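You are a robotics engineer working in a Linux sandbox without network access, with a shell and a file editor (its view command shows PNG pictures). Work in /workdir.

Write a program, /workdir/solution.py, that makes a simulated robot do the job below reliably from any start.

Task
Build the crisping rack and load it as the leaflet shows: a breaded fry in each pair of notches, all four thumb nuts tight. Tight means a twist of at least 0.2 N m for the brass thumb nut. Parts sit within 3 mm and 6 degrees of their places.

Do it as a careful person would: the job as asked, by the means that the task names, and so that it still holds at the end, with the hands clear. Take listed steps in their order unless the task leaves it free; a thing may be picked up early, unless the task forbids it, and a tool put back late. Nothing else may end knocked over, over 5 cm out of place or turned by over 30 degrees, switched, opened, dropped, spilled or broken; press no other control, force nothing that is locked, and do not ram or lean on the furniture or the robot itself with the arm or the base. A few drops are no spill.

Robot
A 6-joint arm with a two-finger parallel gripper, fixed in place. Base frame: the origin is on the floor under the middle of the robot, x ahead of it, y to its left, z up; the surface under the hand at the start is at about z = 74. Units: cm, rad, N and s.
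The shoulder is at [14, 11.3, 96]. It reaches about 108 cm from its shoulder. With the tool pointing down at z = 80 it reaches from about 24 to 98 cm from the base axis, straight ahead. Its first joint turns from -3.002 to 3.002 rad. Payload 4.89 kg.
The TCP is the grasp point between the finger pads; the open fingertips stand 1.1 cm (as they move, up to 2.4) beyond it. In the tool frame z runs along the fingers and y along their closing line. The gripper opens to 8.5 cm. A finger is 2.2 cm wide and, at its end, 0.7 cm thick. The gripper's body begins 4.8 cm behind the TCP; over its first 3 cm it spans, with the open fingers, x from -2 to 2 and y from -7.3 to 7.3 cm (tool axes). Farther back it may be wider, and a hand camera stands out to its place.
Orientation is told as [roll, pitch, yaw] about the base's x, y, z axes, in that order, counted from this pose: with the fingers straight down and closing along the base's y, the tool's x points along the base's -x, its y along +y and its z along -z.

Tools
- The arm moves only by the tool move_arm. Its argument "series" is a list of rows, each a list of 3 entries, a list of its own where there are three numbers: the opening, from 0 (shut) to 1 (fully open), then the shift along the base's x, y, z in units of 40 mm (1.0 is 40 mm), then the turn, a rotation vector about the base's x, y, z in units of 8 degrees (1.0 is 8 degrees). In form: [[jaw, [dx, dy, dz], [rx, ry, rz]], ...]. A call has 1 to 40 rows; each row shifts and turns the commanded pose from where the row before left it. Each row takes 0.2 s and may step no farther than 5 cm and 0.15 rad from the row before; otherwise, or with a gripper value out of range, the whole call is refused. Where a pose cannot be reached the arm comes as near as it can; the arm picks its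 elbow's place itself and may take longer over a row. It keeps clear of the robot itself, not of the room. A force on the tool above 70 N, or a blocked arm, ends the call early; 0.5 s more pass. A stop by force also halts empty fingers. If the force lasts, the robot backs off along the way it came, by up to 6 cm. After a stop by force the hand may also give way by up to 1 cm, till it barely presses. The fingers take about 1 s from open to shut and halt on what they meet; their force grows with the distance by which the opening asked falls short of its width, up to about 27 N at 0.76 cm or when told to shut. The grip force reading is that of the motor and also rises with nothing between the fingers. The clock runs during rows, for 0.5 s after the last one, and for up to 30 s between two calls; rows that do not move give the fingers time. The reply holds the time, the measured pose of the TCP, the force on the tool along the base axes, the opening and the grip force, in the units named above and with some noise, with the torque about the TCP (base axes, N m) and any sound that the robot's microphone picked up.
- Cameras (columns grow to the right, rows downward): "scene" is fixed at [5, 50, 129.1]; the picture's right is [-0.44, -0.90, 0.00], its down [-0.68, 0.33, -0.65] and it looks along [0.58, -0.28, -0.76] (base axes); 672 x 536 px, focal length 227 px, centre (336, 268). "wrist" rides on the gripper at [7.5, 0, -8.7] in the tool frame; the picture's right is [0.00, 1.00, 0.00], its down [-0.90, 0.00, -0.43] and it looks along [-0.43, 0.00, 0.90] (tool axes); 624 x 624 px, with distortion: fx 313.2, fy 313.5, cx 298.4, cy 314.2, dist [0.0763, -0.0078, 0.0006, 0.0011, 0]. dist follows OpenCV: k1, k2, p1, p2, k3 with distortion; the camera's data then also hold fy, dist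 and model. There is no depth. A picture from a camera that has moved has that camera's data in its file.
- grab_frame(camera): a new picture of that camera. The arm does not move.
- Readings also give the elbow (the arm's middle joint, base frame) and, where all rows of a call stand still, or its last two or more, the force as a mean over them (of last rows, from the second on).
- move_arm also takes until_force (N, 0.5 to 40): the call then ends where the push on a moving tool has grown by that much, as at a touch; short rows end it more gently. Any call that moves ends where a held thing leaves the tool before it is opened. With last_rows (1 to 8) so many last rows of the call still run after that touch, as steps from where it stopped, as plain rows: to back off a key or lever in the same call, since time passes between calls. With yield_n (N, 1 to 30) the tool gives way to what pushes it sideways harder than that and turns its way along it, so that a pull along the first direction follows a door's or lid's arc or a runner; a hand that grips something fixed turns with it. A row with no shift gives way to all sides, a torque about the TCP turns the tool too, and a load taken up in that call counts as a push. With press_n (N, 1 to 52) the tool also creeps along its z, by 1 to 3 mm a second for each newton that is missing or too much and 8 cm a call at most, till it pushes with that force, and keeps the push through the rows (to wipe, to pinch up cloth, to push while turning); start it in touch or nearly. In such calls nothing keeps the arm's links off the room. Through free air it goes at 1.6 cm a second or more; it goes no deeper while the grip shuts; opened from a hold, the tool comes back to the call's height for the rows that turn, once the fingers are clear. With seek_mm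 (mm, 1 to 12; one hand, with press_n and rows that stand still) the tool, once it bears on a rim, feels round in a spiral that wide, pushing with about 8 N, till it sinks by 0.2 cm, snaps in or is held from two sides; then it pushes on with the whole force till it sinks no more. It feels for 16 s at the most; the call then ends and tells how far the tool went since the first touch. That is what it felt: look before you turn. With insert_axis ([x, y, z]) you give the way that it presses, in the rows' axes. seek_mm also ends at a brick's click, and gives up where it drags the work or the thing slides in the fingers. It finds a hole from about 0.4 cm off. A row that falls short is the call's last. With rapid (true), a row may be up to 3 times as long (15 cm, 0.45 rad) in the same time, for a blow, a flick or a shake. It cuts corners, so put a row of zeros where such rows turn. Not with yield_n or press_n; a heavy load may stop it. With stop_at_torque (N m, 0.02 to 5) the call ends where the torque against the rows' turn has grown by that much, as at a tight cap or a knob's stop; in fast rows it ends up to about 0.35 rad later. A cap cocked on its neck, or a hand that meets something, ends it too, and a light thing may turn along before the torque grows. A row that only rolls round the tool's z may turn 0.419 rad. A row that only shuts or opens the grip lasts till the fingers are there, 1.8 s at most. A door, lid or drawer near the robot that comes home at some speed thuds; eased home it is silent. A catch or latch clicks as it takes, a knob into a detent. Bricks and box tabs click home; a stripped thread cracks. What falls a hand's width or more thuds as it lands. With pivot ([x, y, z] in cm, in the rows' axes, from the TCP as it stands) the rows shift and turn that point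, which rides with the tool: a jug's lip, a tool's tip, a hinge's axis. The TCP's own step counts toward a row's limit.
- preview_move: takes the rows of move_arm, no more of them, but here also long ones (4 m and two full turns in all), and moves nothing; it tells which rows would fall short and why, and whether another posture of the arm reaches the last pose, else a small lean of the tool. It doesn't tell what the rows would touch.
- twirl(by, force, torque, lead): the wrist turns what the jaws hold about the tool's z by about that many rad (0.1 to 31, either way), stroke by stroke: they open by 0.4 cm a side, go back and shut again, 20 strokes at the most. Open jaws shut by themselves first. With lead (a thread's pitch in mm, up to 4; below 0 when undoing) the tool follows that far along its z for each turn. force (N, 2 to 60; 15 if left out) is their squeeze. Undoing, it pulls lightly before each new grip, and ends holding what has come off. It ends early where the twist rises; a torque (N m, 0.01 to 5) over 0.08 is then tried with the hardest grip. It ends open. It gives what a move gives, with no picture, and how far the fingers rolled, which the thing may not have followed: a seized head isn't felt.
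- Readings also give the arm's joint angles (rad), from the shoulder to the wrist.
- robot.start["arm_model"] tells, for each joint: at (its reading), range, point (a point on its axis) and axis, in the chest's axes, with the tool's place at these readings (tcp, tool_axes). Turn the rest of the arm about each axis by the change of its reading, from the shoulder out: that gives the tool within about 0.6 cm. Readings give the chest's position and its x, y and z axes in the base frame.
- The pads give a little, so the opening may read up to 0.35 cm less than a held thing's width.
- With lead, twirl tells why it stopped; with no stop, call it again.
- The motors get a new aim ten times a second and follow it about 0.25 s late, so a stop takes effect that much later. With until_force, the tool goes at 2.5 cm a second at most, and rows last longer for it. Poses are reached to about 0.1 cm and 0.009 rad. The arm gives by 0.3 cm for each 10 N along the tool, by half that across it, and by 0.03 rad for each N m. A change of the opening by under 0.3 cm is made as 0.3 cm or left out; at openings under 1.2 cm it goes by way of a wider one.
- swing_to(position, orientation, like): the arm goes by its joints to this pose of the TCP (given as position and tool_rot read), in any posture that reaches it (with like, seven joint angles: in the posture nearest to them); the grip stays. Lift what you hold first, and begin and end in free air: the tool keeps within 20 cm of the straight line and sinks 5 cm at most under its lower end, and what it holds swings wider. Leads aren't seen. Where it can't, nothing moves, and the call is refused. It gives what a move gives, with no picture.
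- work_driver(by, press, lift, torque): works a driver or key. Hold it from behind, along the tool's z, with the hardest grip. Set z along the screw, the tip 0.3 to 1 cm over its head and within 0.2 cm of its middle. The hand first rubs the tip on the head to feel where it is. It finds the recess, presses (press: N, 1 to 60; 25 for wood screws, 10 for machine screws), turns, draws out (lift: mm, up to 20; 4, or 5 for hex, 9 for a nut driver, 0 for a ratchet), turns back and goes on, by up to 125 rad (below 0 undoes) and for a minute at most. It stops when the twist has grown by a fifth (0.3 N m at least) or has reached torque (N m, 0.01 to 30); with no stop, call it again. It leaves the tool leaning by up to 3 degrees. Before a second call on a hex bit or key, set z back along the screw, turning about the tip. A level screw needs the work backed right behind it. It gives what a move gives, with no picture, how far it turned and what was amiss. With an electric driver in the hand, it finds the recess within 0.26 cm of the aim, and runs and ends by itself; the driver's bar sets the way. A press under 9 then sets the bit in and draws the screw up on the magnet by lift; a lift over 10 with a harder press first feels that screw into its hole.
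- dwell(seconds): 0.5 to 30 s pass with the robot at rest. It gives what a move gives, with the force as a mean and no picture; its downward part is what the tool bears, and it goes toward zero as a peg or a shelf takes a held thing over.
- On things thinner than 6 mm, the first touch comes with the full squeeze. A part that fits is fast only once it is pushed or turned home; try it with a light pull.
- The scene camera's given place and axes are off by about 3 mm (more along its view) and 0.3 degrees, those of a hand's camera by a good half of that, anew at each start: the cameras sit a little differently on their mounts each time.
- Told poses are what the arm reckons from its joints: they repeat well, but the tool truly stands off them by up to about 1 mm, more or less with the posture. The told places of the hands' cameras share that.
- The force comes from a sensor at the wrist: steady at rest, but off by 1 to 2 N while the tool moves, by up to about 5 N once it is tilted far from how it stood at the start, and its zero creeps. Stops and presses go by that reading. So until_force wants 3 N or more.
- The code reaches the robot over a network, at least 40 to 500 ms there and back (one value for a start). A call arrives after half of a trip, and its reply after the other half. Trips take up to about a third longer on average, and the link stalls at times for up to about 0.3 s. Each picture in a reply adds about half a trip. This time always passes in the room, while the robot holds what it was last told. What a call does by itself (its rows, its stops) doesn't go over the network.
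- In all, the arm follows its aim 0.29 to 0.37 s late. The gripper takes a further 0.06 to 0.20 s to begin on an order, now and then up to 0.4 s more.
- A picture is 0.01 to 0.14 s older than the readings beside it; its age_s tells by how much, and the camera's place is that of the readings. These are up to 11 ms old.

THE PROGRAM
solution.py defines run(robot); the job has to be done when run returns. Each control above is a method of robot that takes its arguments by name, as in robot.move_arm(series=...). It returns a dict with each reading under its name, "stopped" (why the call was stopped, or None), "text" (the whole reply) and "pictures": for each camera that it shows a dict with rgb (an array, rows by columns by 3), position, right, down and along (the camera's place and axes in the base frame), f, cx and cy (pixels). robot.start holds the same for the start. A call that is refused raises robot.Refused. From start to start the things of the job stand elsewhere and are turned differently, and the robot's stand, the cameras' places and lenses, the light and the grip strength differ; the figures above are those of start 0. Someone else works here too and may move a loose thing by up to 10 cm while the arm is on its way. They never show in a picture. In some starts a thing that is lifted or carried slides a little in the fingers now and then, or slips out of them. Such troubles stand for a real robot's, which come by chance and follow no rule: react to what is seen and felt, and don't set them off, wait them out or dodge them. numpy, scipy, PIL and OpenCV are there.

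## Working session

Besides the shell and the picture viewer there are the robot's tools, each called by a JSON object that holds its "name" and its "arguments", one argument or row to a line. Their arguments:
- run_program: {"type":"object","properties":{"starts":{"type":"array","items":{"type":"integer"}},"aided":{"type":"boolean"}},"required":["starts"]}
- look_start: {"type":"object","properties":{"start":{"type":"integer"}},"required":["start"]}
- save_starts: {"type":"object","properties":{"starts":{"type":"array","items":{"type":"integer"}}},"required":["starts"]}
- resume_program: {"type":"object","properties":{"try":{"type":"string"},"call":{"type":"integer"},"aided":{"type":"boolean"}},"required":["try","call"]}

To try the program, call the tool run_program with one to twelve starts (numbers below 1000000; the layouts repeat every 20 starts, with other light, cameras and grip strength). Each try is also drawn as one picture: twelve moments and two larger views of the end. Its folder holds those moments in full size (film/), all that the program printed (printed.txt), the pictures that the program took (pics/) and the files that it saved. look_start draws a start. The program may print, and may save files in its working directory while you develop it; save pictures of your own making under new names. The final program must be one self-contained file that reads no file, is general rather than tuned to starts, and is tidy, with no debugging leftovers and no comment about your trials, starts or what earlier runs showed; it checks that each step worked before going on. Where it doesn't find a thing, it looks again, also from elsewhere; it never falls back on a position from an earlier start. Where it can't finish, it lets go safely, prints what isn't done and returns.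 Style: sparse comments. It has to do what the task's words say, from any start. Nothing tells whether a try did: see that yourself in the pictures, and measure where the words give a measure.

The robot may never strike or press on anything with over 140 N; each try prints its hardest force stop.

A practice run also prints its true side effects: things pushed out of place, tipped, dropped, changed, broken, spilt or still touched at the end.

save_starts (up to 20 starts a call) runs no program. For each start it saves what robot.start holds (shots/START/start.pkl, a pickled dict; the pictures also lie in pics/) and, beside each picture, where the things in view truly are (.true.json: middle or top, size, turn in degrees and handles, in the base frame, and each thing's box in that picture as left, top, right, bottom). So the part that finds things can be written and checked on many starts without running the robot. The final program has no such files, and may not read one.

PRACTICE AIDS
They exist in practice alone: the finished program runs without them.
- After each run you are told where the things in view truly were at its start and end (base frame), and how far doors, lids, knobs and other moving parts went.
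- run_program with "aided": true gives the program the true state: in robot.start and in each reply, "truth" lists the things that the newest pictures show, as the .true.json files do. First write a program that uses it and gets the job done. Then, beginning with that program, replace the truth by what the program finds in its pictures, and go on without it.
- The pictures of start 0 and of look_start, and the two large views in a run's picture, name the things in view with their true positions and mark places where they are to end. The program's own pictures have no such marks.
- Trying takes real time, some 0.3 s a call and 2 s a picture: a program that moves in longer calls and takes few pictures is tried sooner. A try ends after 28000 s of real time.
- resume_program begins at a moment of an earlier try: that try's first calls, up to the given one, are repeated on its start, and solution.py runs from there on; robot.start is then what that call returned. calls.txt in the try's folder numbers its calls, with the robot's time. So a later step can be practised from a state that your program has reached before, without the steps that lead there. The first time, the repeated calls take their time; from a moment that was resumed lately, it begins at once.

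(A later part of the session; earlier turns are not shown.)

```bash
cd /workdir; cat dev/p1_head.py dev/p2a_view.py dev/p2b_parts.py
```

```text
"""Builds the crisping rack and loads it. Units: cm, rad, N. Poses are 4 x 4 matrices."""
import copy
import itertools

import cv2
import numpy as np
from scipy.spatial import cKDTree
from scipy.spatial.transform import Rotation

TABLE = 74.0
UP = np.array([0.0, 0.0, 1.0])
FINGERS_DOWN = np.diag([-1.0, 1.0, -1.0])
FULL_GAP = 8.5


class Trouble(Exception):
    pass


def pose(p=(0, 0, 0), yaw=0.0, pitch=0.0, roll=0.0):
    T = np.eye(4)
    T[:3, :3] = Rotation.from_euler("xyz", [roll, pitch, yaw]).as_matrix()
    T[:3, 3] = p
    return T


def tool_pose(p, yaw, lean=0.0):
    """The hand camera looks towards yaw; a positive lean points the fingers that way too."""
    T = pose(p, yaw, -lean)
    T[:3, :3] = T[:3, :3] @ FINGERS_DOWN
    return T


def nudge(v):
    T = np.eye(4)
    T[:3, :3] = Rotation.from_rotvec(v[3:]).as_matrix()
    T[:3, 3] = v[:3]
    return T


def shifted(T, d):
    T = T.copy()
    T[:3, 3] += d
    return T


def at_height(T, z):
    return shifted(T, UP * (z - T[2, 3]))


def apply(T, points):
    return np.asarray(points, float) @ T[:3, :3].T + T[:3, 3]


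def inv(T):
    return np.linalg.inv(T)


def unit(v):
    return v / np.maximum(np.linalg.norm(v, axis=-1, keepdims=True), 1e-9)


def heading(a):
    return np.array([np.cos(a), np.sin(a), 0.0])


def wrap(a, period=2 * np.pi):
    return (a + period / 2) % period - period / 2


def yaw_of(T):
    """The turn about the vertical, read from the y axis, which leaning leaves alone."""
    return np.arctan2(-T[0, 1], T[1, 1])


def apart(a, b):
    return float(np.hypot(a[0] - b[0], a[1] - b[1]))


def tip_reach(gap):
    """How far the fingertips stand beyond the TCP."""
    return float(np.interp(gap, [2.5, 3.4, 5.1, 7.0, 8.5], [2.42, 2.36, 2.12, 1.65, 1.12]))


def box(x, y, z):
    return np.array(list(itertools.product(x, y, z)), float)


def ring(radius, z, centre=(0, 0), n=24):
    a = np.arange(n) * 2 * np.pi / n
    return np.stack([centre[0] + radius * np.cos(a), centre[1] + radius * np.sin(a), np.full(n, z)], 1)


def hand_boxes(gap):
    """Fingers, linkage and palm as (x, y, z) ranges in the tool frame."""
    g, tip = gap / 2, tip_reach(gap)
    half = [((-1.1, 1.1), (g, g + 0.75), (tip - 1.0, tip)),
            ((-1.1, 1.1), (g, g + 1.4), (tip - 4.2, tip - 0.6)),
            ((-1.4, 1.4), (g, g + 3.1), (tip - 6.0, tip - 4.2)),
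            ((-2.0, 2.0), (min(g, 2.5), 7.3), (-7.8, tip - 6.0)),
            ((-2.0, 2.0), (0.0, 3.0), (-7.8, -4.8))]
    return half + [(x, (-y[1], -y[0]), z) for x, y, z in half]


LIGHT = np.array([1.0, 1.0, 1.0]) / 3
BLUE = np.array([-1.0, 0.0, 1.0])
RED = np.array([1.0, -1.0, 0.0])
YELLOW = np.array([0.0, 1.0, -1.0])


def camera_pose(picture):
    T = pose(picture["position"])
    axes = np.array([picture["right"], picture["down"], picture["along"]], float).T
    T[:3, :3] = Rotation.from_matrix(axes).as_matrix()
    return T


class View:
    """A white-balanced picture with its camera. Pixels that the hand covers are not free."""

    def __init__(self, picture, tool=None, gap=FULL_GAP, mount=np.eye(4)):
        self.told = camera_pose(picture)
        self.tool = tool
        self.focal = np.array([picture["f"], picture.get("fy", picture["f"])], float)
        self.centre = np.array([picture["cx"], picture["cy"]], float)
        self.dist = np.array(picture.get("dist", np.zeros(5)), float)
        self.remount(mount)
        rgb = np.asarray(picture["rgb"], np.float32)
        self.size = np.array(rgb.shape[1::-1])
        self.free = np.ones(rgb.shape[:2], np.uint8)
        if tool is not None:
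            self.free = self.past([apply(tool, box(*ranges)) for ranges in hand_boxes(gap)]).free
        pixels = rgb[::4, ::4].reshape(-1, 3)
        level = pixels.mean(1)
        grey = pixels[(np.ptp(pixels, axis=1) < 0.3 * level) & (level > 55) & (level < 235)]
        if len(grey) > 500:
            rgb = rgb / np.median(grey / grey.mean(1, keepdims=True), axis=0)
        self.rgb = cv2.GaussianBlur(rgb, (0, 0), 0.7)

    def past(self, solids):
        """This view, less the pixels that these convex solids cover."""
        view, free = copy.copy(self), np.ones_like(self.free)
        for corners in solids:
            cv2.fillConvexPoly(free, cv2.convexHull(self.project(corners).clip(-2000, 2000).astype(np.int32)), 0)
        view.free = self.free & cv2.erode(free, np.ones((3, 3), np.uint8))
        return view

    def remount(self, mount):
        self.pose = self.told @ mount
        self.eye = self.pose[:3, 3]

    def project(self, points):
        q = (np.asarray(points, float) - self.eye) @ self.pose[:3, :3]
        depth = np.maximum(q[..., 2], 1e-3)
        x, y = (q[..., 0] / depth).clip(-2.5, 2.5), (q[..., 1] / depth).clip(-2.5, 2.5)
        k1, k2, p1, p2, k3 = self.dist
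        r = x * x + y * y
        near = np.minimum(r, 3.0)
        gain = 1 + near * (k1 + near * (k2 + near * k3))
        bent = np.stack([x * gain + 2 * p1 * x * y + p2 * (r + 2 * x * x),
                         y * gain + 2 * p2 * x * y + p1 * (r + 2 * y * y)], -1)
        return bent * self.focal + self.centre

    def scale(self, point):
        """Pixels to the centimetre there."""
        return self.focal[0] / np.linalg.norm(np.asarray(point) - self.eye, axis=-1)

    def rays(self, pixels):
        flat = (np.asarray(pixels, float).reshape(-1, 1, 2) - self.centre) / self.focal
        straight = cv2.undistortPoints(flat, np.eye(3), self.dist).reshape(-1, 2)
        return unit(np.c_[straight, np.ones(len(straight))] @ self.pose[:3, :3].T)

    def hit(self, pixels, z):
        d = self.rays(pixels)
        return self.eye + d * ((z - self.eye[2]) / np.minimum(d[:, 2], -1e-3))[:, None]

    def sample(self, pixels, image=None):
        flat = pixels.reshape(len(pixels), -1, 2).astype(np.float32)
        image = self.rgb if image is None else image
        got = cv2.remap(image, flat[..., 0], flat[..., 1], cv2.INTER_LINEAR, borderMode=cv2.BORDER_REPLICATE)
        return got.reshape(pixels.shape[:-1] + image.shape[2:])

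    def shows(self, pixels):
        inside = ((pixels >= 2) & (pixels <= self.size - 3)).all(-1)
        return inside & (self.sample(pixels, self.free) > 0)

    def plan(self, centre, z, width, cell):
        """The plane at height z as seen from straight above, and where it is in view."""
        steps = np.arange(-width / 2, width / 2, cell)
        points = np.stack(np.broadcast_arrays(centre[0] + steps[None], centre[1] + steps[:, None], z), -1)
        pixels = self.project(points)
        return points, self.sample(pixels), self.shows(pixels)


def tint(rgb, cue):
    return rgb @ cue / (2 * rgb @ LIGHT + 30)


def fall(*cues):
    """An edge test: one of these cues is higher inside."""
    def test(inner, outer):
        return np.max([(inner - outer) @ c for c in cues], 0) / ((inner + outer) @ LIGHT + 30).mean(1, keepdims=True)
    return test


def fade(cue):
    """An edge test that shade doesn't fool: the tint is stronger inside."""
    return lambda inner, outer: tint(inner, cue) - tint(outer, cue)


class Outline:
    """The border of a convex patch or solid, with the test and the least contrast that mark it in a picture."""

    def __init__(self, corners, test, contrast, samples, keep=None, rough=0.05):
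        self.corners, self.test, self.contrast = corners, test, contrast
        self.samples, self.keep, self.rough = samples, keep, rough

    def trace(self, view, T):
        """Points on the border as this view has it, with its direction there, in the thing's frame."""
        rays = apply(T, self.corners) - view.eye
        flat = rays[:, :2] / np.maximum(-rays[:, 2:], 0.5)
        order = cv2.convexHull((1000 * flat).astype(np.float32), returnPoints=False)[:, 0]
        order = np.r_[order, order[0]]
        run = np.r_[0, np.cumsum(np.linalg.norm(np.diff(flat[order], axis=0), axis=1))]
        at = np.interp((np.arange(self.samples) + 0.5) / self.samples * run[-1], run, np.arange(len(run)))
        k = np.minimum(at.astype(int), len(order) - 2)
        sides = np.diff(self.corners[order], axis=0)[k]
        points = self.corners[order[k]] + sides * (at - k)[:, None]
        wanted = self.keep(points, apply(inv(T), view.eye)) if self.keep else slice(None)
        return points[wanted], unit(sides)[wanted]


class Edges:
    """Where a view has the outlines of a thing, searched across them from its supposed pose."""

    def __init__(self, view, outlines, T, reach):
        self.view = view
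        steps = np.arange(-np.ceil(reach) - 2, np.ceil(reach) + 3)
        found = []
        for outline in outlines:
            points, along = outline.trace(view, T)
            if not len(points):
                continue
            at = view.project(apply(T, points))
            tangent = unit(view.project(apply(T, points + 0.02 * along)) - at)
            normal = np.stack([-tangent[:, 1], tangent[:, 0]], 1)
            lines = at[:, None] + steps[None, :, None] * normal[:, None]
            colours = view.sample(lines)
            slope = outline.test(colours[:, :-2], colours[:, 2:]) / outline.contrast
            inner = slope[:, 1:-1]
            peak = (inner >= slope[:, :-2]) & (inner >= slope[:, 2:])
            merit = peak * np.tanh(inner.clip(0) / 3) / (1 + (steps[2:-2] / (0.7 * reach)) ** 2)
            k, row = merit.argmax(1), np.arange(len(at))
            a, b, c = slope[row, k], slope[row, k + 1], slope[row, k + 2]
            offset = steps[k + 2] + (0.5 * (a - c) / np.minimum(a - 2 * b + c, -1e-6)).clip(-0.5, 0.5)
            clear = view.shows(lines)
            seen = clear[:, len(steps) // 2] & clear[row, k + 1] & clear[row, k + 3]
            weight = (merit[row, k] > 0) * (b - 0.4).clip(0, 1)
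            rough = np.full(len(at), max(0.9, outline.rough * view.scale(T[:3, 3])))
            found.append(np.c_[points, normal, (at * normal).sum(1) + offset, weight, rough][seen])
        found = np.concatenate(found) if found else np.zeros((0, 8))
        self.points, self.normals = found[:, :3], found[:, 3:5]
        self.lines, self.weights, self.rough = found[:, 5:].T

    def misses(self, T):
        return (self.view.project(apply(T, self.points)) * self.normals).sum(1) - self.lines

    def support(self, T):
        return float(self.weights @ (np.abs(self.misses(T)) < self.rough)), len(self.weights)


def settle(misses, edges, x, spread, slack):
    """Robust least squares from x, with a prior of that spread about zero."""
    weights, rough = np.concatenate([(e.weights, e.rough) for e in edges], axis=1)
    loose = np.flatnonzero(spread)
    x, prior = x.copy(), 1 / spread[loose] ** 2
    r = misses(x)
    J = np.stack([misses(x + 1e-4 * np.eye(len(x))[k]) - r for k in loose], 1) / 1e-4
    step = np.zeros(len(loose))
    for tolerance in (slack, slack, slack / 2, slack / 2, slack / 3):
        w = weights / (1 + ((r + J @ step) / np.maximum(tolerance, rough)) ** 2) ** 2
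        step = -np.linalg.solve((J.T * w) @ J + np.diag(prior), (J.T * w) @ r + prior * x[loose])
    x[loose] += step
    return x


def fit(views, outlines, guess, spread, reach):
    """The pose that lays the outlines on the pictures' edges, the share of them found there and the share in view."""
    x, spread = np.zeros(6), np.asarray(spread, float)
    for share in (1.0, 0.6, 0.3, 0.0):
        T = guess @ nudge(x)
        pixels = [max(2.0, max(share * reach, outlines[0].rough) * view.scale(T[:3, 3])) for view in views]
        edges = [Edges(view, outlines, T, n) for view, n in zip(views, pixels)]
        x = settle(lambda v: np.concatenate([e.misses(guess @ nudge(v)) for e in edges]), edges, x, spread, max(pixels))
    T = guess @ nudge(x)
    found, seen = np.sum([e.support(T) for e in edges], axis=0)
    return T, found / max(seen, 1), seen / len(views) / sum(len(o.trace(views[0], T)[0]) for o in outlines)


POSTS = list(itertools.product((-11.5, 11.5), (-3.6, 3.6)))
POST_TOP = 11.3
NOTCHES = (-6.6, -2.2, 2.2, 6.6)


def pan_outlines():
    tube = [[su * (12.81 + r * np.cos(t)), sv * (6.81 + r * np.sin(t)), 1.6 + 0.25 * np.sin(e)]
            for su, sv in itertools.product((-1, 1), repeat=2) for t in np.linspace(0, np.pi / 2, 7)
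            for e in np.linspace(-1.2, 1.2, 9) for r in [1.45 + 0.25 * np.cos(e)]]
    return [Outline(np.array(tube), fall(BLUE), 0.04, 240, keep)
            for keep in (lambda P, eye: np.abs(P[:, 0]) < 13.9, lambda P, eye: np.abs(P[:, 0]) >= 13.9)]


def rail_outlines():
    def lead_in(c):
        def open_above(P, eye):
            exit_at = P[:, 0] + 0.4 * (eye[0] - P[:, 0]) / (eye[2] - P[:, 2])
            return (np.abs(P[:, 1]) < 0.65) & (np.abs(exit_at - c) < 1.3)
        return Outline(box((c - 1.05, c + 1.05), (-0.7, 0.7), [0.5]), fall(LIGHT, -LIGHT), 0.015, 20, open_above)

    ends = [-10.55] + [c + d for c in NOTCHES for d in (-1.42, 1.42)] + [10.55]
    outlines = [lead_in(c) for c in NOTCHES]
    for span in zip(ends[::2], ends[1::2]):
        outlines.append(Outline(box(span, (-0.7, 0.7), [0.9]), fall(LIGHT, -LIGHT), 0.015, 20,
                                lambda P, eye: np.abs(P[:, 0]) < 10.3))
    for u in (-11.5, 11.5):
        outlines.append(Outline(ring(1.05, 0.9, (u, 0)), fall(LIGHT, -LIGHT), 0.015, 20,
                                lambda P, eye: np.abs(P[:, 0]) > 10.8))
        outlines.append(Outline(ring(0.36, 0.76, (u, 0)), fall(-LIGHT), 0.05, 16))
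    return outlines


class NotchSides(Outline):
    """The borders of the notches' sides, which are duller than a rail's level faces."""

    def __init__(self):
        super().__init__(None, fall(-LIGHT), 0.02, 6)

    def trace(self, view, T):
        u, _, z = apply(inv(T), view.eye)
        borders = []
        for c, side in itertools.product(NOTCHES, (-1, 1)):
            behind = side * (u - c) - 1.05
            if behind < 0.65 * z:
                low = -0.1 if behind < 0 else 0.5
                borders += [(c + 1.42 * side, 0.9, side), (c + 1.05 * side, low, -side)]
        across = np.linspace(-0.5, 0.5, self.samples)
        return (np.array([(x, y, h) for x, h, _ in borders for y in across]),
                np.array([(0.0, way, 0.0) for _, _, way in borders for _ in across]))


def barrel(radius, height):
    return np.r_[ring(radius, -height / 2), ring(radius, height / 2)]


def tipped_nut_outlines(tilt):
    """The borders of a nut's disc and hub, with its top tipped towards x."""
    tipped = pose(pitch=tilt)

    def border(own, other, samples):
        def beside_other(P, eye):
            x, y, z = apply(inv(tipped), P + np.linspace(-3, 3, 61)[:, None, None] * unit(eye - P)).T
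            return ~((np.hypot(x, y) < other[0]) & (other[1] < z) & (z < other[2])).any(1)
        corners = apply(tipped, np.r_[ring(own[0], own[1]), ring(own[0], own[2])])
        return Outline(corners, lambda *sides: np.maximum(fade(YELLOW)(*sides), fall(LIGHT)(*sides)), 0.04, samples,
                       beside_other, 0.12)

    disc, hub = (1.32, -0.17, 0.73), (0.71, -0.73, -0.17)
    hole = [Outline(apply(tipped, ring(0.31, 0.78)), fall(-LIGHT), 0.04, 24)] * (tilt < 1)
    return [border(disc, hub, 48), border(hub, disc, 48)] + hole


def fry_corners():
    section = np.array([(0.83, 0.61), (0.55, 0.89), (-0.55, 0.89), (-0.83, 0.61)])
    section = np.r_[section, -section]
    return np.concatenate([np.c_[np.full(8, side * x), size * section]
                           for side in (-1, 1) for x, size in ((5.06, 1.0), (5.47, 0.69))])


PAN = pan_outlines()
RAIL = rail_outlines()
HELD_RAIL = [NotchSides(), Outline(box((-10.5, 10.5), (-0.7, 0.7), [0.9]), fall(LIGHT, -LIGHT), 0.015, 80,
                                   lambda P, eye: (np.abs(np.abs(np.abs(P[:, 0]) - 4.4) - 2.2) > 1.5) & (P[:, 0] * eye[0] > 0))]
SPACER = [Outline(barrel(0.93, 4.0), fade(RED), 0.03, 40, rough=0.08),
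          Outline(ring(0.95, 2.0), fall(RED, LIGHT), 0.025, 36),
          Outline(ring(0.38, 1.88), fall(-LIGHT), 0.04, 16, rough=0.08)]
FALLEN_SPACER = [Outline(barrel(0.93, 4.0)[:, ::-1], fade(RED), 0.03, 60, rough=0.1)]
NUT = [Outline(ring(1.38, 0.78), fall(YELLOW, LIGHT), 0.025, 48, rough=0.07),
       Outline(ring(0.31, 0.78), fall(-LIGHT), 0.04, 24)]
UPTURNED_NUT = [Outline(ring(1.38, 0.22), fall(YELLOW, LIGHT), 0.025, 48, rough=0.07),
                Outline(ring(0.43, 0.78), fall(-LIGHT), 0.04, 24)]
FRY = [Outline(fry_corners(), fade(YELLOW), 0.02, 60, lambda P, eye: np.abs(P[:, 0]) < 4.7, 0.13),
       Outline(fry_corners(), fade(YELLOW), 0.02, 300, lambda P, eye: np.abs(P[:, 0]) > 4.9, 0.13)]
FLAT = np.array([0.6, 0.6, 0, 0, 0, 0.1])


def calibrate(views, pan):
    """The hand camera's error on its mount, and the pan's pose, from views of the pan's rim."""
    mount_error, arm_error = [0.15, 0.15, 0.25] + [0.003] * 3, [0.03] * 3 + [0.0006] * 3
    spread = np.array(mount_error + [0.5, 0.5, 0, 0, 0, 0.03] + arm_error * len(views))
    x = np.zeros(len(spread))

    def misses(y):
        for view, own in zip(views, y[12:].reshape(-1, 6)):
            view.remount(nudge(y[:6] + own))
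        return np.concatenate([e.misses(pan @ nudge(y[6:12])) for e in edges])

    for reach in (7, 4, 2, 2):
        edges = [Edges(view, PAN, pan @ nudge(x[6:12]), reach) for view in views]
        x = settle(misses, edges, x, spread, reach)
    weights = np.concatenate([e.weights for e in edges])
    return nudge(x[:6]), pan @ nudge(x[6:12]), weights @ (np.abs(misses(x)) < 0.9) / max(len(weights), 1)
```

```bash
cd /workdir; cat dev/p2c_find.py dev/p3_arm.py
```

```text
def blobs(mask, points, least, most):
    """The places that each connected patch of a plan covers, for areas in this range (cm2)."""
    cell = apart(points[0, 0], points[0, 1])
    count, labels, stats, _ = cv2.connectedComponentsWithStats(mask.astype(np.uint8))
    for k in range(1, count):
        x, y, w, h, area = stats[k]
        if least <= area * cell ** 2 <= most:
            yield points[y:y + h, x:x + w][labels[y:y + h, x:x + w] == k]


def oblong(points):
    """Middle, direction of the long side, length and width."""
    middle, (a, b), angle = cv2.minAreaRect(points[:, :2].astype(np.float32))
    return np.array(middle), np.radians(angle + 90 * (b > a)), max(a, b), min(a, b)


def ground(view, z, cell):
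    """A plan of what lies below the hand camera; for the scene camera, of all that the arm reaches."""
    if view.tool is None:
        return view.plan((20, 0), z, 190, cell)
    return view.plan(view.hit([view.centre - (0, 30)], z)[0], z, min(3.0 * (view.eye[2] - z), 110.0), cell)


def find_pan(view):
    """Looks for a blue oblong of the pan's size with no blue just round it."""
    cell = 0.5
    points, rgb, shown = ground(view, TABLE + 1.6, cell)
    blue = (shown * np.where(tint(rgb, BLUE) > 0.08, 1, -1)).astype(np.float32)
    grid = np.stack(np.meshgrid(*[np.arange(-37, 38) * cell] * 2, [0.0]), -1)[:, :, 0]
    guesses = []
    for yaw in np.arange(0, np.pi, 0.08):
        outside = (np.abs(apply(pose(yaw=-yaw), grid)[..., :2]) - (14.5, 8.5)).max(-1)
        band = np.where(np.abs(outside) < 1.2, -np.sign(outside), 0)
        score = cv2.filter2D(blue, -1, (band - band.mean()).astype(np.float32), borderType=cv2.BORDER_CONSTANT)
        best = np.unravel_index(score.argmax(), score.shape)
        guesses.append((score[best], at_height(pose(points[best], yaw), TABLE)))
    guesses.sort(key=lambda g: -g[0])
    fits = [fit([view], PAN, T, [1, 1, 0, 0, 0, 0.1], 1.2) for _, T in guesses[:6]]
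    T, support, seen = max(fits, key=lambda f: f[1] * f[2])
    return T if support > 0.55 and support * seen > 0.42 else None


def holes(view, z):
    """Dark spots with a lighter ring round them."""
    points, rgb, shown = ground(view, z, 0.1)
    light = cv2.GaussianBlur((rgb @ LIGHT).astype(np.float32), (0, 0), 1.0) + 10
    hoop = np.zeros((15, 15), np.uint8)
    cv2.circle(hoop, (7, 7), 7, 1)
    depth = cv2.erode(light, hoop) / light * cv2.erode(shown.astype(np.uint8), hoop)
    peaks = (depth > 1.2) & (depth == cv2.dilate(depth, np.ones((11, 11))))
    return points[peaks][np.argsort(-depth[peaks])[:40]]


def colour_at(view, T, points, cue):
    rgb = view.sample(view.project(apply(T, points)))
    return float(np.median(tint(rgb, cue))), float(np.median(rgb @ LIGHT))


def find_rails(view, kind):
    for a, b in itertools.combinations(holes(view, kind.level + 0.8), 2):
        if abs(apart(a, b) - 23) < 0.7:
            d = b - a
            guess = at_height(pose((a + b) / 2, np.arctan2(d[1], d[0])), kind.level)
            T, support, seen = fit([view], kind.outlines, guess, FLAT, 0.25)
            if support > 0.72 and seen > 0.6:
                yield T, support


def find_nuts(view, kind):
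    for p in holes(view, kind.level + 0.78):
        T, support, seen = fit([view], kind.outlines, at_height(pose(p), kind.level), FLAT * [1, 1, 0, 0, 0, 0], 0.25)
        yellow, light = colour_at(view, T, ring(1.15, 0.5), YELLOW)
        if support > 0.8 and seen > 0.7 and (yellow > 0.08 or light > 200):
            yield T, support


def find_tipped_nuts(view, kind):
    points, rgb, shown = ground(view, kind.level, 0.15)
    brass = cv2.morphologyEx((shown & (tint(rgb, YELLOW) > 0.15)).astype(np.uint8), cv2.MORPH_CLOSE, np.ones((7, 7)))
    for patch in blobs(brass, points, 2.0, 11):
        middle = np.r_[oblong(patch)[0], kind.level]
        T, support, seen = max((fit([view], kind.outlines, pose(middle, yaw), FLAT * [1, 1, 0, 0, 0, 3], 0.5)
                                for yaw in np.arange(12) * np.pi / 6), key=lambda f: f[1])
        if support > 0.55 and seen > 0.7:
            yield T, support


def red_patches(view, z):
    points, rgb, shown = ground(view, z, 0.15)
    return blobs(shown & (tint(rgb, RED) > 0.12) & (tint(rgb, RED) > 1.3 * tint(rgb, YELLOW)), points, 1.0, 18)


def find_spacers(view, kind):
    for patch in red_patches(view, kind.level):
        guess = pose([*oblong(patch)[0], kind.level])
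        T, support, seen = fit([view], kind.outlines, guess, FLAT * [1, 1, 0, 0, 0, 0], 0.5)
        if support > 0.68 and seen > 0.7:
            yield T, support


def find_fallen_spacers(view, kind):
    for patch in red_patches(view, kind.level):
        middle, yaw, _, _ = oblong(patch)
        T, support, seen = max((fit([view], kind.outlines, pose([*middle, kind.level], yaw + turn), FLAT, 0.5)
                                for turn in (-0.4, 0, 0.4)), key=lambda f: f[1])
        if support > 0.7 and seen > 0.8:
            yield T, support


def find_fries(view, kind):
    points, rgb, shown = ground(view, kind.level, 0.15)
    mask = cv2.morphologyEx((shown & (tint(rgb, YELLOW) > 0.06)).astype(np.uint8), cv2.MORPH_OPEN, np.ones((5, 5)))
    for patch in blobs(mask, points, 10, 55):
        middle, yaw, length, breadth = oblong(patch)
        if 9 < length < 14.5 and breadth < 4.5:
            T, support, seen = fit([view], kind.outlines, pose([*middle, kind.level], yaw), FLAT, 0.5)
            if support > 0.62 and seen > 0.8:
                yield T, support


def triangulate(views):
    """Places of the features that two of these views share."""
    sift, seen = cv2.SIFT_create(1500, contrastThreshold=0.025), []
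    for view in views:
        spots, marks = sift.detectAndCompute((view.rgb @ LIGHT).clip(0, 255).astype(np.uint8), view.free)
        if len(spots) > 2:
            seen.append((view.eye, view.rays([s.pt for s in spots]), marks))
    places = [np.zeros((0, 3))]
    for (a, rays_a, marks_a), (b, rays_b, marks_b) in itertools.combinations(seen, 2):
        matches = cv2.BFMatcher().knnMatch(marks_a, marks_b, 2)
        pairs = [(m.queryIdx, m.trainIdx) for m, other in matches if m.distance < 0.8 * other.distance]
        i, j = np.array(pairs, int).reshape(-1, 2).T
        u, w = rays_a[i], rays_b[j]
        n = np.cross(u, w)
        sine = np.linalg.norm(n, axis=1) + 1e-6
        s = (np.cross(b - a, w) * n).sum(1) / sine ** 2
        places.append((a + u * s[:, None])[(sine > 0.14) & (s > 8) & (np.abs(n @ (b - a)) < 0.003 * s * sine)])
    return np.concatenate(places)


class Leaflet:
    """The board that leans on the table, as a wedge. Its frame has x along its foot and y behind it."""
    WIDTH, HEIGHT = 42.0, 30.5

    def __init__(self, points, views):
        middle = points.mean(0)
        normal = np.linalg.svd(points - middle, full_matrices=False)[2][2]
        normal *= np.sign(normal[2])
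        self.front = unit(normal * [1, 1, 0])
        self.lean = np.arcsin(normal[2])
        foot = middle + (self.front * np.tan(self.lean) - UP) * (middle[2] - TABLE)
        self.frame = pose(foot, np.arctan2(self.front[0], -self.front[1]))
        top, depth = self.HEIGHT * np.cos(self.lean), self.HEIGHT * np.sin(self.lean)
        self.ends = self.find_ends(apply(inv(self.frame), points)[:, 0], np.array([0, depth, top]), views)
        face = [(x, s * depth, s * top) for x in np.linspace(*self.ends, 40) for s in np.linspace(0, 1, 24)]
        sides = [(x, y, s * top) for x in self.ends for s in np.linspace(0, 1, 18) for y in np.arange(s * depth, depth + 8, 1.5)]
        self.points = apply(self.frame, face + sides)

    def find_ends(self, along, side, views):
        """Where the white face gives way to what is behind it; failing that, as far out as it could."""
        least, most = np.sort(np.percentile(along, [97, 3]) - (self.WIDTH, 0))
        starts = np.arange(least - 2, most + 2, 0.2)
        edge = np.linspace(0.03, 0.97, 30)[:, None] * side + starts[:, None, None] * [1, 0, 0]
        score = np.zeros(len(starts))
        for view, (x, out) in itertools.product(views, ((0, -0.35), (self.WIDTH, 0.35))):
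            a, b = (view.project(apply(self.frame, edge + (x + d, 0, 0))) for d in (-out, out))
            inner, outer = view.sample(a) @ LIGHT, view.sample(b) @ LIGHT
            score += (((inner - outer) / (inner + outer + 30)).clip(-0.1, 0.2) * view.shows(a) * view.shows(b)).sum(1)
        if score.max() > 4:
            least = most = starts[score.argmax()]
        return least - 0.2, most + self.WIDTH + 0.2

    def hides(self, eye, p):
        a, b = apply(inv(self.frame @ pose(roll=-self.lean)), [eye, p])
        return a[1] < 0 < b[1] and self.ends[0] < np.interp(0, (a[1], b[1]), (a[0], b[0])) < self.ends[1]


def find_leaflet(views):
    points = triangulate(views)
    points = points[points[:, 2] > TABLE + 2]
    if len(points) < 40:
        return None
    trios = points[np.random.default_rng(0).integers(len(points), size=(400, 3))]
    normals = unit(np.cross(trios[:, 1] - trios[:, 0], trios[:, 2] - trios[:, 0]))
    on = np.abs(((points - trios[:, :1]) * normals[:, None]).sum(-1)) < 0.3
    on &= (np.abs(np.abs(normals[:, 2:]) - 0.5) < 0.25)
    best = on[on.sum(1).argmax()]
    return Leaflet(points[best], views) if best.sum() >= 30 else None


class Arm:
    """Turns poses into rows, and keeps track of the commanded pose."""

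    def __init__(self, robot):
        self.robot = robot
        self.reply = robot.start
        model = robot.start["arm_model"]
        joints, axes = np.array(model["point"]), np.array(model["axis"])
        self.hub = joints[0] + robot.start["chest position"]
        self.side = abs((joints[5] - joints[0]) @ axes[1])
        flat = joints - np.outer(joints @ axes[1], axes[1])
        self.span = np.linalg.norm(flat[3] - flat[1]) + np.linalg.norm(flat[4] - flat[3])
        self.link = abs((joints[6] - joints[5]) @ axes[5])
        self.stem = abs((model["tcp"] - joints[5]) @ axes[6])
        self.opening = self.gap
        self.forget()

    @property
    def gap(self):
        return self.reply["finger_gap"]

    @property
    def measured(self):
        roll, pitch, yaw = self.reply["tool_rot"]
        T = pose(self.reply["position"], yaw, pitch, roll)
        T[:3, :3] = T[:3, :3] @ FINGERS_DOWN
        return T

    @property
    def dropped(self):
        return "left the tool" in (self.reply["stopped"] or "")

    def forget(self):
        self.aim = self.measured
        self.agreed = 1

    def polar(self, p):
        d = np.asarray(p)[:2] - self.hub[:2]
        return np.hypot(*d), np.arctan2(d[1], d[0])

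    def swing(self, T):
        """The first joint's angle at this pose, and the wrist's place."""
        wrist = T[:3, 3] - T[:3, 2] * self.stem
        r, azimuth = self.polar(wrist)
        return azimuth - np.arcsin(min(1.0, self.side / max(r, 1e-6))), wrist

    def roll(self, T):
        return wrap(yaw_of(T) - self.swing(T)[0])

    def strain(self, T):
        """A cost that favours a mildly turned last joint, and the wrist on the robot's side of the hand."""
        return 0.35 * abs(self.roll(T)) + 0.08 * (self.polar(self.swing(T)[1])[0] - self.polar(T[:3, 3])[0])

    def joints(self, T):
        """Where the two middle joints of the wrist and the forearm's end are at this pose."""
        turn, wrist = self.swing(T)
        across = heading(turn + np.pi / 2)
        knuckle = wrist - self.link * unit(np.cross(T[:3, 2], across))
        return np.array([wrist, knuckle, knuckle - self.side * across])

    def slack(self, T):
        """How far inside its reach the arm is at this pose; below zero it is outside."""
        wrist, _, forearm = self.joints(T)
        return min(self.span - 1.5 - np.linalg.norm(forearm - self.hub), self.polar(T[:3, 3])[0] - 27.5,
                   self.polar(wrist)[0] - 27.5 - 5 * np.hypot(*T[:2, 2]), 20.0 * (2.95 - abs(self.roll(T))))

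    def between(self, A, B, shares):
        """Poses on the way from A to B, which curves round the shoulder and turns as the last joint allows."""
        turn = self.roll(B) - self.roll(A) + wrap(self.swing(B)[0] - self.swing(A)[0])
        a, b = (pose(yaw=-yaw_of(T))[:3, :3] @ T[:3, :3] for T in (A, B))
        tilt = Rotation.from_matrix(b @ a.T).as_rotvec()
        start, end = (np.array([*self.polar(T[:3, 3]), T[2, 3] - self.hub[2]]) for T in (A, B))
        way = []
        for s in shares:
            radius, azimuth, z = start + s * (end - start)
            T = pose(self.hub + radius * heading(azimuth) + z * UP, yaw_of(A) + s * turn)
            T[:3, :3] = T[:3, :3] @ Rotation.from_rotvec(s * tilt).as_matrix() @ a
            way.append(T)
        return way, np.linalg.norm((end - start) * (1, max(start[0], end[0]), 1)), abs(turn) + np.linalg.norm(tilt)

    def leg(self, A, B, step):
        _, length, turn = self.between(A, B, [])
        rows = max(length / step, turn / 0.13)
        if rows <= 2 or step < 1:
            n = max(1, int(np.ceil(rows)))
            return self.between(A, B, np.arange(1, n + 1) / n)[0]
        pace = np.array([0.4] + [1.0] * int(np.ceil(rows - 0.8)) + [0.4])
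        return self.between(A, B, np.cumsum(pace) / pace.sum())[0]

    def series(self, start, way):
        rows = []
        for A, B in zip([start] + way, way):
            turn = Rotation.from_matrix(B[:3, :3] @ A[:3, :3].T).as_rotvec()
            rows.append([min(1.0, self.opening / FULL_GAP), ((B[:3, 3] - A[:3, 3]) / 4).tolist(),
                         (turn / np.radians(8)).tolist()])
        return rows

    def move(self, *goals, step=4.0, opening=None, rest=0, **options):
        """Goes through the goals; tells whether it got to the last."""
        if opening is not None:
            self.opening = opening
        way = []
        for goal in goals:
            way += self.leg(way[-1] if way else self.aim, goal, step)
        way += [way[-1] if way else self.aim] * rest
        for k in range(0, len(way), 40):
            part = way[k:k + 40]
            start = self.aim
            self.reply = self.robot.move_arm(series=self.series(start, part), **options)
            miss = self.measured[:3, 3] - part[-1][:3, 3]
            twist = Rotation.from_matrix(self.measured[:3, :3] @ part[-1][:3, :3].T).as_rotvec()
            stopped = self.reply["stopped"]
            if stopped and "on the row's line" in stopped and len(goals) == 1:
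                line = unit(part[-1][:3, 3] - start[:3, 3])
                self.aim = shifted(part[-1], line * (miss @ line))
                return False
            if stopped or "short" in self.reply["text"] or np.linalg.norm(miss) > 0.8 or np.linalg.norm(twist) > 0.05:
                self.forget()
                return False
            self.aim = part[-1]
            if not options and np.linalg.norm(miss) < 0.3 and goals:
                # Readings scatter about the commanded pose, so their running mean tells it.
                self.agreed = min(self.agreed + 1, 8)
                self.aim = shifted(self.aim, miss / self.agreed)
                self.aim[:3, :3] = Rotation.from_rotvec(twist / self.agreed).as_matrix() @ self.aim[:3, :3]
        return True

    def grip(self, opening):
        self.move(opening=opening, rest=3)
        return self.gap

    def twirl(self, **options):
        """Tells how far the fingers rolled, and whether the twist stopped them."""
        self.reply = self.robot.twirl(force=15.0, **options)
        self.forget()
        self.opening = self.gap
        return abs(self.reply.get("fingers rolled", 0.0)), "rose" in (self.reply["stopped"] or "")
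```

```bash
cd /workdir; sed -n 1,330p dev/p4_job.py
```

```text
class Kind:
    """A sort of part as it lies: its half sizes, its width at the grip, and the fingertips' height over its foot.

    One that has fallen over becomes another kind when it is tipped. Each of its tips is a turn of the hand from
    its x axis and the pitch, in the frame so turned, of the side that is to come up.
    """

    def __init__(self, name, outlines, finder, half, width, toe, squeeze=0.0, floor=TABLE, becomes=None, tips=()):
        self.name, self.outlines, self.finder, self.half = name, outlines, finder, np.array(half)
        self.width, self.toe, self.squeeze, self.level = width, toe, squeeze, floor + half[2]
        self.becomes, self.tips, self.part = becomes, tips, becomes.part if becomes else self
        self.round = half[0] == half[1]
        if self.round:
            self.skin = np.concatenate([ring(half[0], z, n=12) for z in np.linspace(-half[2], half[2], 5)])
        else:
            self.skin = box(np.linspace(-half[0], half[0], int(3 * half[0])), (-width / 2, width / 2), (-half[2], half[2]))


QUARTER = np.pi / 2
ALL_ROUND = np.arange(24) * np.pi / 12
RAILS = Kind("rail", RAIL, find_rails, (12.55, 1.05, 0.9), 1.4, 0.3)
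FRIES = Kind("fry", FRY, find_fries, (5.5, 0.9, 0.9), 1.8, 0.35, squeeze=1.54, floor=TABLE + 0.4)
SPACERS = Kind("spacer", SPACER, find_spacers, (0.95, 0.95, 2.0), 1.9, 1.4)
NUTS = Kind("thumb nut", NUT, find_nuts, (1.4, 1.4, 0.78), 2.8, 0.35)
FALLEN_SPACERS = Kind("fallen spacer", FALLEN_SPACER, find_fallen_spacers, (2.0, 0.95, 0.95), 1.9, 0.2,
                      becomes=SPACERS, tips=list(itertools.product((0, np.pi), (QUARTER, -QUARTER))))
NUTS_ON_EDGE = Kind("nut on edge", tipped_nut_outlines(QUARTER), find_tipped_nuts, (0.78, 1.4, 1.4), 2.8, 0.2,
                    becomes=NUTS, tips=[(0, QUARTER), (np.pi, -QUARTER)])
LEANING_NUTS = Kind("leaning nut", tipped_nut_outlines(0.73), find_tipped_nuts, (1.5, 1.4, 1.09), 2.8, 0.2,
                    becomes=NUTS, tips=[(0, 0.73), (np.pi, -0.73)])
UPTURNED_NUTS = Kind("upturned nut", UPTURNED_NUT, find_nuts, (1.4, 1.4, 0.78), 2.8, 0.15,
                     becomes=NUTS_ON_EDGE, tips=[(turn, QUARTER) for turn in ALL_ROUND])
KINDS = [RAILS, FRIES, SPACERS, NUTS, FALLEN_SPACERS, NUTS_ON_EDGE, LEANING_NUTS, UPTURNED_NUTS]
LEANS = [(0,), (0.15, -0.15), (0.3, -0.3), (0.45, -0.45), (0.6, -0.6), (-0.75,), (-0.9,)]

# The leaflet's steps, each with its places in the pan's frame.
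STEPS = [("lower rails", RAILS, [pose((0, v, 3.1)) for v in (-3.6, 3.6)]),
         ("lower fries", FRIES, [pose((u, 0, 3.9), np.pi / 2) for u in NOTCHES]),
         ("spacers", SPACERS, [pose((u, v, 6.0)) for u, v in POSTS]),
         ("upper rails", RAILS, [pose((0, v, 8.9)) for v in (-3.6, 3.6)]),
         ("thumb nuts", NUTS, [pose((u, v, 10.58)) for u, v in POSTS]),
         ("upper fries", FRIES, [pose((u, 0, 9.7), np.pi / 2) for u in NOTCHES])]
CRUISE = TABLE + POST_TOP + 1.2
PAN_SKIN = np.concatenate([box(np.linspace(-14.5, 14.5, 40), (-8.5, -8.0, 8.0, 8.5), (0.9, 1.85)),
                           box((-14.5, -14.0, 14.0, 14.5), np.linspace(-8.5, 8.5, 24), (0.9, 1.85))]
                          + [ring(0.3, z, post, 4) for post in POSTS for z in np.linspace(0.5, POST_TOP, 16)])
UPPER_HAND = [((-4, 4), (-4, 4), (-20, -7.3)), ((-2, 2), (-7.3, 7.3), (-11, -7.8)), ((0, 10), (-3, 3), (-13, -7.3))]
UPPER_CORNERS = np.concatenate([box(*ranges) for ranges in UPPER_HAND])


class Thing:
    def __init__(self, kind, T):
        self.kind, self.T, self.sightings = kind, T, 0

    @property
    def place(self):
        return self.T[:3, 3]


def box_distance(points, boxes):
    low, high = np.array(boxes, float).transpose(2, 0, 1)
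    outside = np.maximum(low - points[:, None], points[:, None] - high)
    distance = np.linalg.norm(outside.clip(0), axis=2) + outside.max(2).clip(None, 0)
    return distance.min(initial=20.0)


def grasp_pose(kind, T, yaw, lean):
    z = T[2, 3] - kind.half[2] + kind.toe + tip_reach(0) * np.cos(lean) + 1.1 * abs(np.sin(lean))
    return tool_pose(at_height(T, z)[:3, 3] - 1.4 * np.sin(lean) * heading(yaw), yaw, lean)


def tipping_pose(kind, T, yaw, tip):
    """A leaning grasp from which the pads clear the table both before and after the part is tipped.

    The hand leans less towards its camera than away from it.
    """
    angle = abs(tip)
    lean = angle * (0.605 if tip > 0 else 0.395)
    up = kind.toe - kind.half[2] + 1.1 * np.sin(lean)
    ahead = (up * np.cos(angle) + kind.becomes.half[2] - kind.toe - 1.1 * np.sin(angle - lean)) / np.sin(angle)
    P = tool_pose(T[:3, 3] + up * UP - np.sign(tip) * ahead * heading(yaw), yaw, -np.sign(tip) * lean)
    return shifted(P, -tip_reach(0) * P[:3, 2])


def grasps(thing):
    """Groups of grasps, the better ones first, each with the angle by which it lets the part be tipped."""
    kind, yaw = thing.kind, yaw_of(thing.T)
    yield [(tipping_pose(kind, thing.T, yaw + turn, tip), tip) for turn, tip in kind.tips]
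    for leans in LEANS:
        yield [(grasp_pose(kind, thing.T, yaw + turn, lean), 0.0)
               for lean in leans for turn in (ALL_ROUND if kind.round else (0, np.pi))]


def lean_of(T):
    return np.arcsin(T[:3, 2] @ heading(yaw_of(T)))


def best_fit(view, outlines, guess, offsets, spread, reach):
    """The best of the fits from several starts about the guess, with a liking for those near it."""
    def merit(found):
        change = inv(guess) @ found[0] - np.eye(4)
        return found[1] - 0.08 * (np.linalg.norm(change[:3, 3]) + 2 * np.linalg.norm(change[:3, :3]))
    return max((fit([view], outlines, guess @ offset, spread, reach) for offset in offsets), key=merit)


class Job:
    def __init__(self, robot):
        self.robot = robot
        self.arm = Arm(robot)
        self.camera = inv(self.arm.measured) @ camera_pose(robot.start["pictures"]["wrist"])
        self.mount = np.eye(4)
        self.pan = self.leaflet = None
        self.loose, self.built, self.spots, self.failed, self.lookalikes = [], [], [], [], []
        self.kind = self.held = self.taken_at = None
        self.last_try = self.arm.aim[:3, 3]

    # Seeing

    def look(self):
        picture = self.robot.grab_frame(camera="wrist")["pictures"]["wrist"]
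        return View(picture, camera_pose(picture) @ inv(self.camera), self.arm.gap, self.mount)

    def look_out(self, *poses):
        """A view from one of these poses, drawn back as far as the reach and the leaflet need."""
        self.rise()
        if not self.kind:
            self.arm.opening = FULL_GAP
        T = min(map(self.within_reach, poses), key=lambda P: abs(self.arm.roll(P)) - 2 * min(self.room(P), 2.0))
        while self.room(T) < 1.0:
            T = shifted(T, self.leaflet.front + UP)
        self.travel(self.raised(T))
        return self.look()

    def look_from(self, azimuth, radius, z, turn=0.0):
        spot = at_height(pose(self.arm.hub + max(radius, 41.0) * heading(azimuth)), z)[:3, 3]
        return self.look_out(tool_pose(spot, azimuth + turn))

    def look_down_on(self, T, height, yaws, beyond=5.5):
        """A view with the hand so far beyond this place, and the camera nearly over it."""
        return self.look_out(*[tool_pose(T[:3, 3] + height * UP + beyond * heading(yaw), yaw) for yaw in yaws])

    def spot_pan(self):
        """Finds the pan, and gives the view of it from above."""
        guess = find_pan(View(self.robot.grab_frame(camera="scene")["pictures"]["scene"]))
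        spots = [self.arm.polar(T[:3, 3]) for T in (guess, self.pan, self.arm.aim) if T is not None]
        spots += [(55.0, spots[0][1] + turn) for turn in (0.45, -0.45, 0.9, -0.9)]
        for radius, azimuth in spots:
            view = self.look_from(azimuth, radius + 6 * bool(self.built), TABLE + 34)
            found = find_pan(view)
            if found is not None:
                if self.pan is not None and abs(wrap(yaw_of(found) - yaw_of(self.pan))) > np.pi / 2:
                    found = found @ pose(yaw=np.pi)
                self.pan = found
                return view
        raise Trouble("the pan isn't to be seen")

    def survey(self):
        for _ in range(3):
            views = [self.spot_pan()]
            r, a = self.arm.polar(self.pan[:3, 3])
            views += [self.look_from(a, r, TABLE + z, turn) for z, turn in ((29, 1.57), (30, 2.6), (29, -1.9), (19, 0))]
            views += [self.look_from(a + side, r + out, TABLE + 34)
                      for side, out in ((-0.4, 10), (-0.4, -10), (0.42, -12), (0.42, 10))]
            self.mount, self.pan, agreed = calibrate(views, self.pan)
            if agreed > 0.8:
                break
        else:
            raise Trouble("the views of the pan don't agree")
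        self.leaflet = find_leaflet(views)
        for view in views:
            self.take_stock(view)

    def solids(self):
        feet = [apply(self.pan @ pose((*post, 1.1)), barrel(1.2, 2.2)) for post in POSTS]
        return feet + [apply(self.pan @ slot, kind.skin) for kind, slot in self.built]

    def in_pan(self, p):
        return (np.abs(apply(inv(self.pan), p)[:2]) < (14.5, 8.5)).all()

    def take_stock(self, view, part=None):
        """Notes the loose parts in this view, and fallen ones of this sort; gives those that it saw."""
        view, seen = view.past(self.solids()), []
        finds = [(support - 0.05 * (kind is not kind.part), kind, T) for kind in KINDS if kind.part in (kind, part)
                 for T, support in kind.finder(view, kind)]
        for _, kind, T in sorted(finds, key=lambda f: -f[0]):
            p = T[:3, 3]
            if self.leaflet and self.leaflet.hides(view.eye, p) or self.in_pan(p) and kind.part is not part:
                continue
            if kind.becomes and (apart(p, self.last_try) > 25 or any(apart(p, q) < 2.5 for q in self.lookalikes)):
                continue
            if any(apart(t.place, p) < (1.6 if t.kind is kind else 2.3) for t in seen):
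                continue
            thing = next((t for t in self.loose if t.kind.part is kind.part and apart(t.place, p) < 1.6), None)
            if thing is None:
                thing = Thing(kind, T)
                self.loose.append(thing)
            thing.kind, thing.T, thing.sightings = kind, shifted(T, 0.2 * UP * self.in_pan(p)), thing.sightings + 1
            seen.append(thing)
        return seen

    def search(self, part, everywhere=True):
        """Looks round the hand, then over the table, till a part of this sort turns up that wasn't known."""
        r, a = self.arm.polar(self.pan[:3, 3])
        here, towards = self.arm.polar(self.arm.aim[:3, 3])
        spots = [(towards, here + 4, TABLE + 21, 0.0), (towards, here, TABLE + 28, 2.4)]
        if everywhere:
            spots += [(a + side, r + out, TABLE + z, turn) for z, turn in ((30, 0.0), (24, 1.5), (24, -1.5))
                      for side, out in ((0.42, 10), (0.42, -18), (0, -22), (-0.4, -18), (-0.4, 12), (0, 12), (0, 0))]
        for spot in spots:
            known = list(self.loose)
            if any(t.kind.part is part and t not in known for t in self.take_stock(self.look_from(*spot), part)):
                return True
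        return False

    def follow_pan(self, view):
        """Measures the pan anew; tells whether its sides and its ends are both about where they were."""
        view = view.past(self.solids() + ([apply(view.tool @ self.held, self.kind.skin)] if self.kind else []))
        T, _, _ = fit([view], PAN, self.pan, [0.3, 0.3, 0, 0, 0, 0.02], 0.6)
        for outline, least in zip(PAN, (20, 0)):
            found, seen = Edges(view, [outline], T, 2).support(T)
            if found < max(least, 0.45 * seen - 2):
                return False
        self.pan = T
        return True

    def see_held(self, view):
        """Measures the held part anew, as it may have slid; tells whether it is still in the fingers."""
        slides = [pose((x, 0, z), pitch=pitch) for x in np.linspace(-1.2, 1.2, 9) for z in (0, -0.35, -0.7)
                  for pitch in ((0,) if self.kind is NUTS else (0, -0.08, 0.08, -0.17, 0.17))]
        spread = [0.2, 0.1, 0.15, 0.002, 0.03, 0 if self.kind.round else 0.005]
        outlines = HELD_RAIL if self.kind is RAILS else self.kind.outlines
        T, support, _ = best_fit(view, outlines, view.tool @ self.held, slides, spread, 0.2)
        if support > 0.5:
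            self.held = inv(view.tool) @ T
        return support > 0.5

    def seated(self, view, kind, slot):
        """Whether this view shows the part in its place, and its pose if it shows it at all."""
        self.follow_pan(view)
        goal = self.pan @ slot
        if kind is FRIES:
            spread, play, least = [0.4, 0.2, 0, 0, 0, 0.03], 0.21, 0.62
        else:
            spread, play, least = [0.1, 0.1, 0.4, 0, 0, 0], 0.35, 0.5
        T, support, _ = fit([view], kind.outlines, goal, spread, 0.5)
        if support < least:
            offsets = [pose((0, 0, z)) for z in np.arange(0, POST_TOP + 1 - slot[2, 3], 0.5)]
            if kind is FRIES:
                offsets = [pose((x, y, 0), yaw) for x in np.arange(-3, 3.1, 0.75) for y in (-1.2, 0, 1.2) for yaw in (-0.2, 0, 0.2)]
            T, support, _ = best_fit(view, kind.outlines, goal, offsets, spread, 0.5)
        if support < least:
            return False, None
        return np.linalg.norm(T[:3, 3] - goal[:3, 3]) < play and abs(wrap(yaw_of(T) - yaw_of(goal))) < 0.08, T

    # Moving

    def obstacles(self, without=None):
        points = [apply(self.pan, PAN_SKIN)] + [apply(self.pan @ slot, kind.skin) for kind, slot in self.built]
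        points += [apply(t.T, t.kind.skin) for t in self.loose if t is not without]
        return np.concatenate(points + ([self.leaflet.points] if self.leaflet else []))

    def clearance(self, T, gap, points):
        """How far the hand and the wrist stay from these points and, above the fingers, from the table."""
        near, joints = apply(inv(T), points), self.arm.joints(T)
        return min(box_distance(near[(np.abs(near[:, :2]) < 14).all(1)], hand_boxes(gap) + UPPER_HAND),
                   np.linalg.norm(points - joints[:, None], axis=2).min() - 6.0,
                   joints[:, 2].min() - TABLE - 7.0, apply(T, UPPER_CORNERS)[:, 2].min() - TABLE)

    def room(self, T):
        """How far the arm, the hand and its load stay from the leaflet."""
        if self.leaflet is None:
            return 20.0
        room = self.clearance(T, self.arm.opening, self.leaflet.points)
        if self.kind:
            load = apply(inv(T @ self.held), self.leaflet.points)
            room = min(room, box_distance(load, [np.outer(self.kind.half, (-1, 1))]))
        return room

    def within_reach(self, T, slack=0.4):
        for _ in range(60):
            radius, azimuth = self.arm.polar(T[:3, 3])
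            if self.arm.slack(T) >= slack or 42 < radius < 45:
                break
            T = shifted(T, heading(azimuth) * np.sign(43 - radius))
        return T

    def raised(self, T):
        """This pose, lifted till the hand and its load pass over the posts."""
        corners = [box(*ranges) for ranges in hand_boxes(self.arm.opening)] + [UPPER_CORNERS]
        if self.kind:
            corners.append(apply(self.held, self.kind.skin))
        return shifted(T, UP * max(0.0, CRUISE - apply(T, np.concatenate(corners))[:, 2].min()))

    def rise(self):
        start = self.arm.aim
        top = self.raised(start)
        if top[2, 3] - start[2, 3] > 0.4:
            way = [top] if self.arm.slack(top) > 0 else [shifted(start, 4 * UP), self.within_reach(top)]
            self.arm.move(*way, step=2.0)

    def travel(self, goal, opening=None):
        self.rise()
        if self.kind and self.arm.dropped:
            return
        start, ways = self.arm.aim, []
        front = self.leaflet.front if self.leaflet else np.zeros(3)
        for a, b in sorted(itertools.product((0, 6, 12, 20), repeat=2), key=sum):
            way = [shifted(start, a * front)] * (a > 0) + [shifted(goal, b * front)] * (b > 0) + [goal]
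            poses = [T for A, B in zip([start] + way, way) for T in self.arm.between(A, B, np.linspace(0.1, 1, 10))[0]]
            ways.append((min(min(map(self.room, poses)), 2.5 + 10 * min(map(self.arm.slack, poses))), way))
            if ways[-1][0] > min(2.5, self.room(start), self.room(goal)) - 0.1:
                break
        self.arm.move(*max(ways, key=lambda w: w[0])[1], step=3.5, opening=opening, rest=1)

    def lower(self, goal, force):
        """Goes to the goal by feel; tells how far short of it the hand was stopped."""
        if self.arm.move(goal, step=0.5, until_force=force):
            return 0.0
        return self.arm.measured[2, 3] - goal[2, 3]

    # Handling

    def turns_for(self, kind, held, goal, points, count):
        """Turns about the vertical with which a part held this way can be set at the goal, with their costs."""
        options = []
        for turn in np.linspace(0, 2 * np.pi, 2 if kind.half[0] > 2 else count, endpoint=False):
            T = goal @ pose(yaw=turn) @ inv(held)
            clear = self.clearance(T, kind.width + 1.0, points)
```

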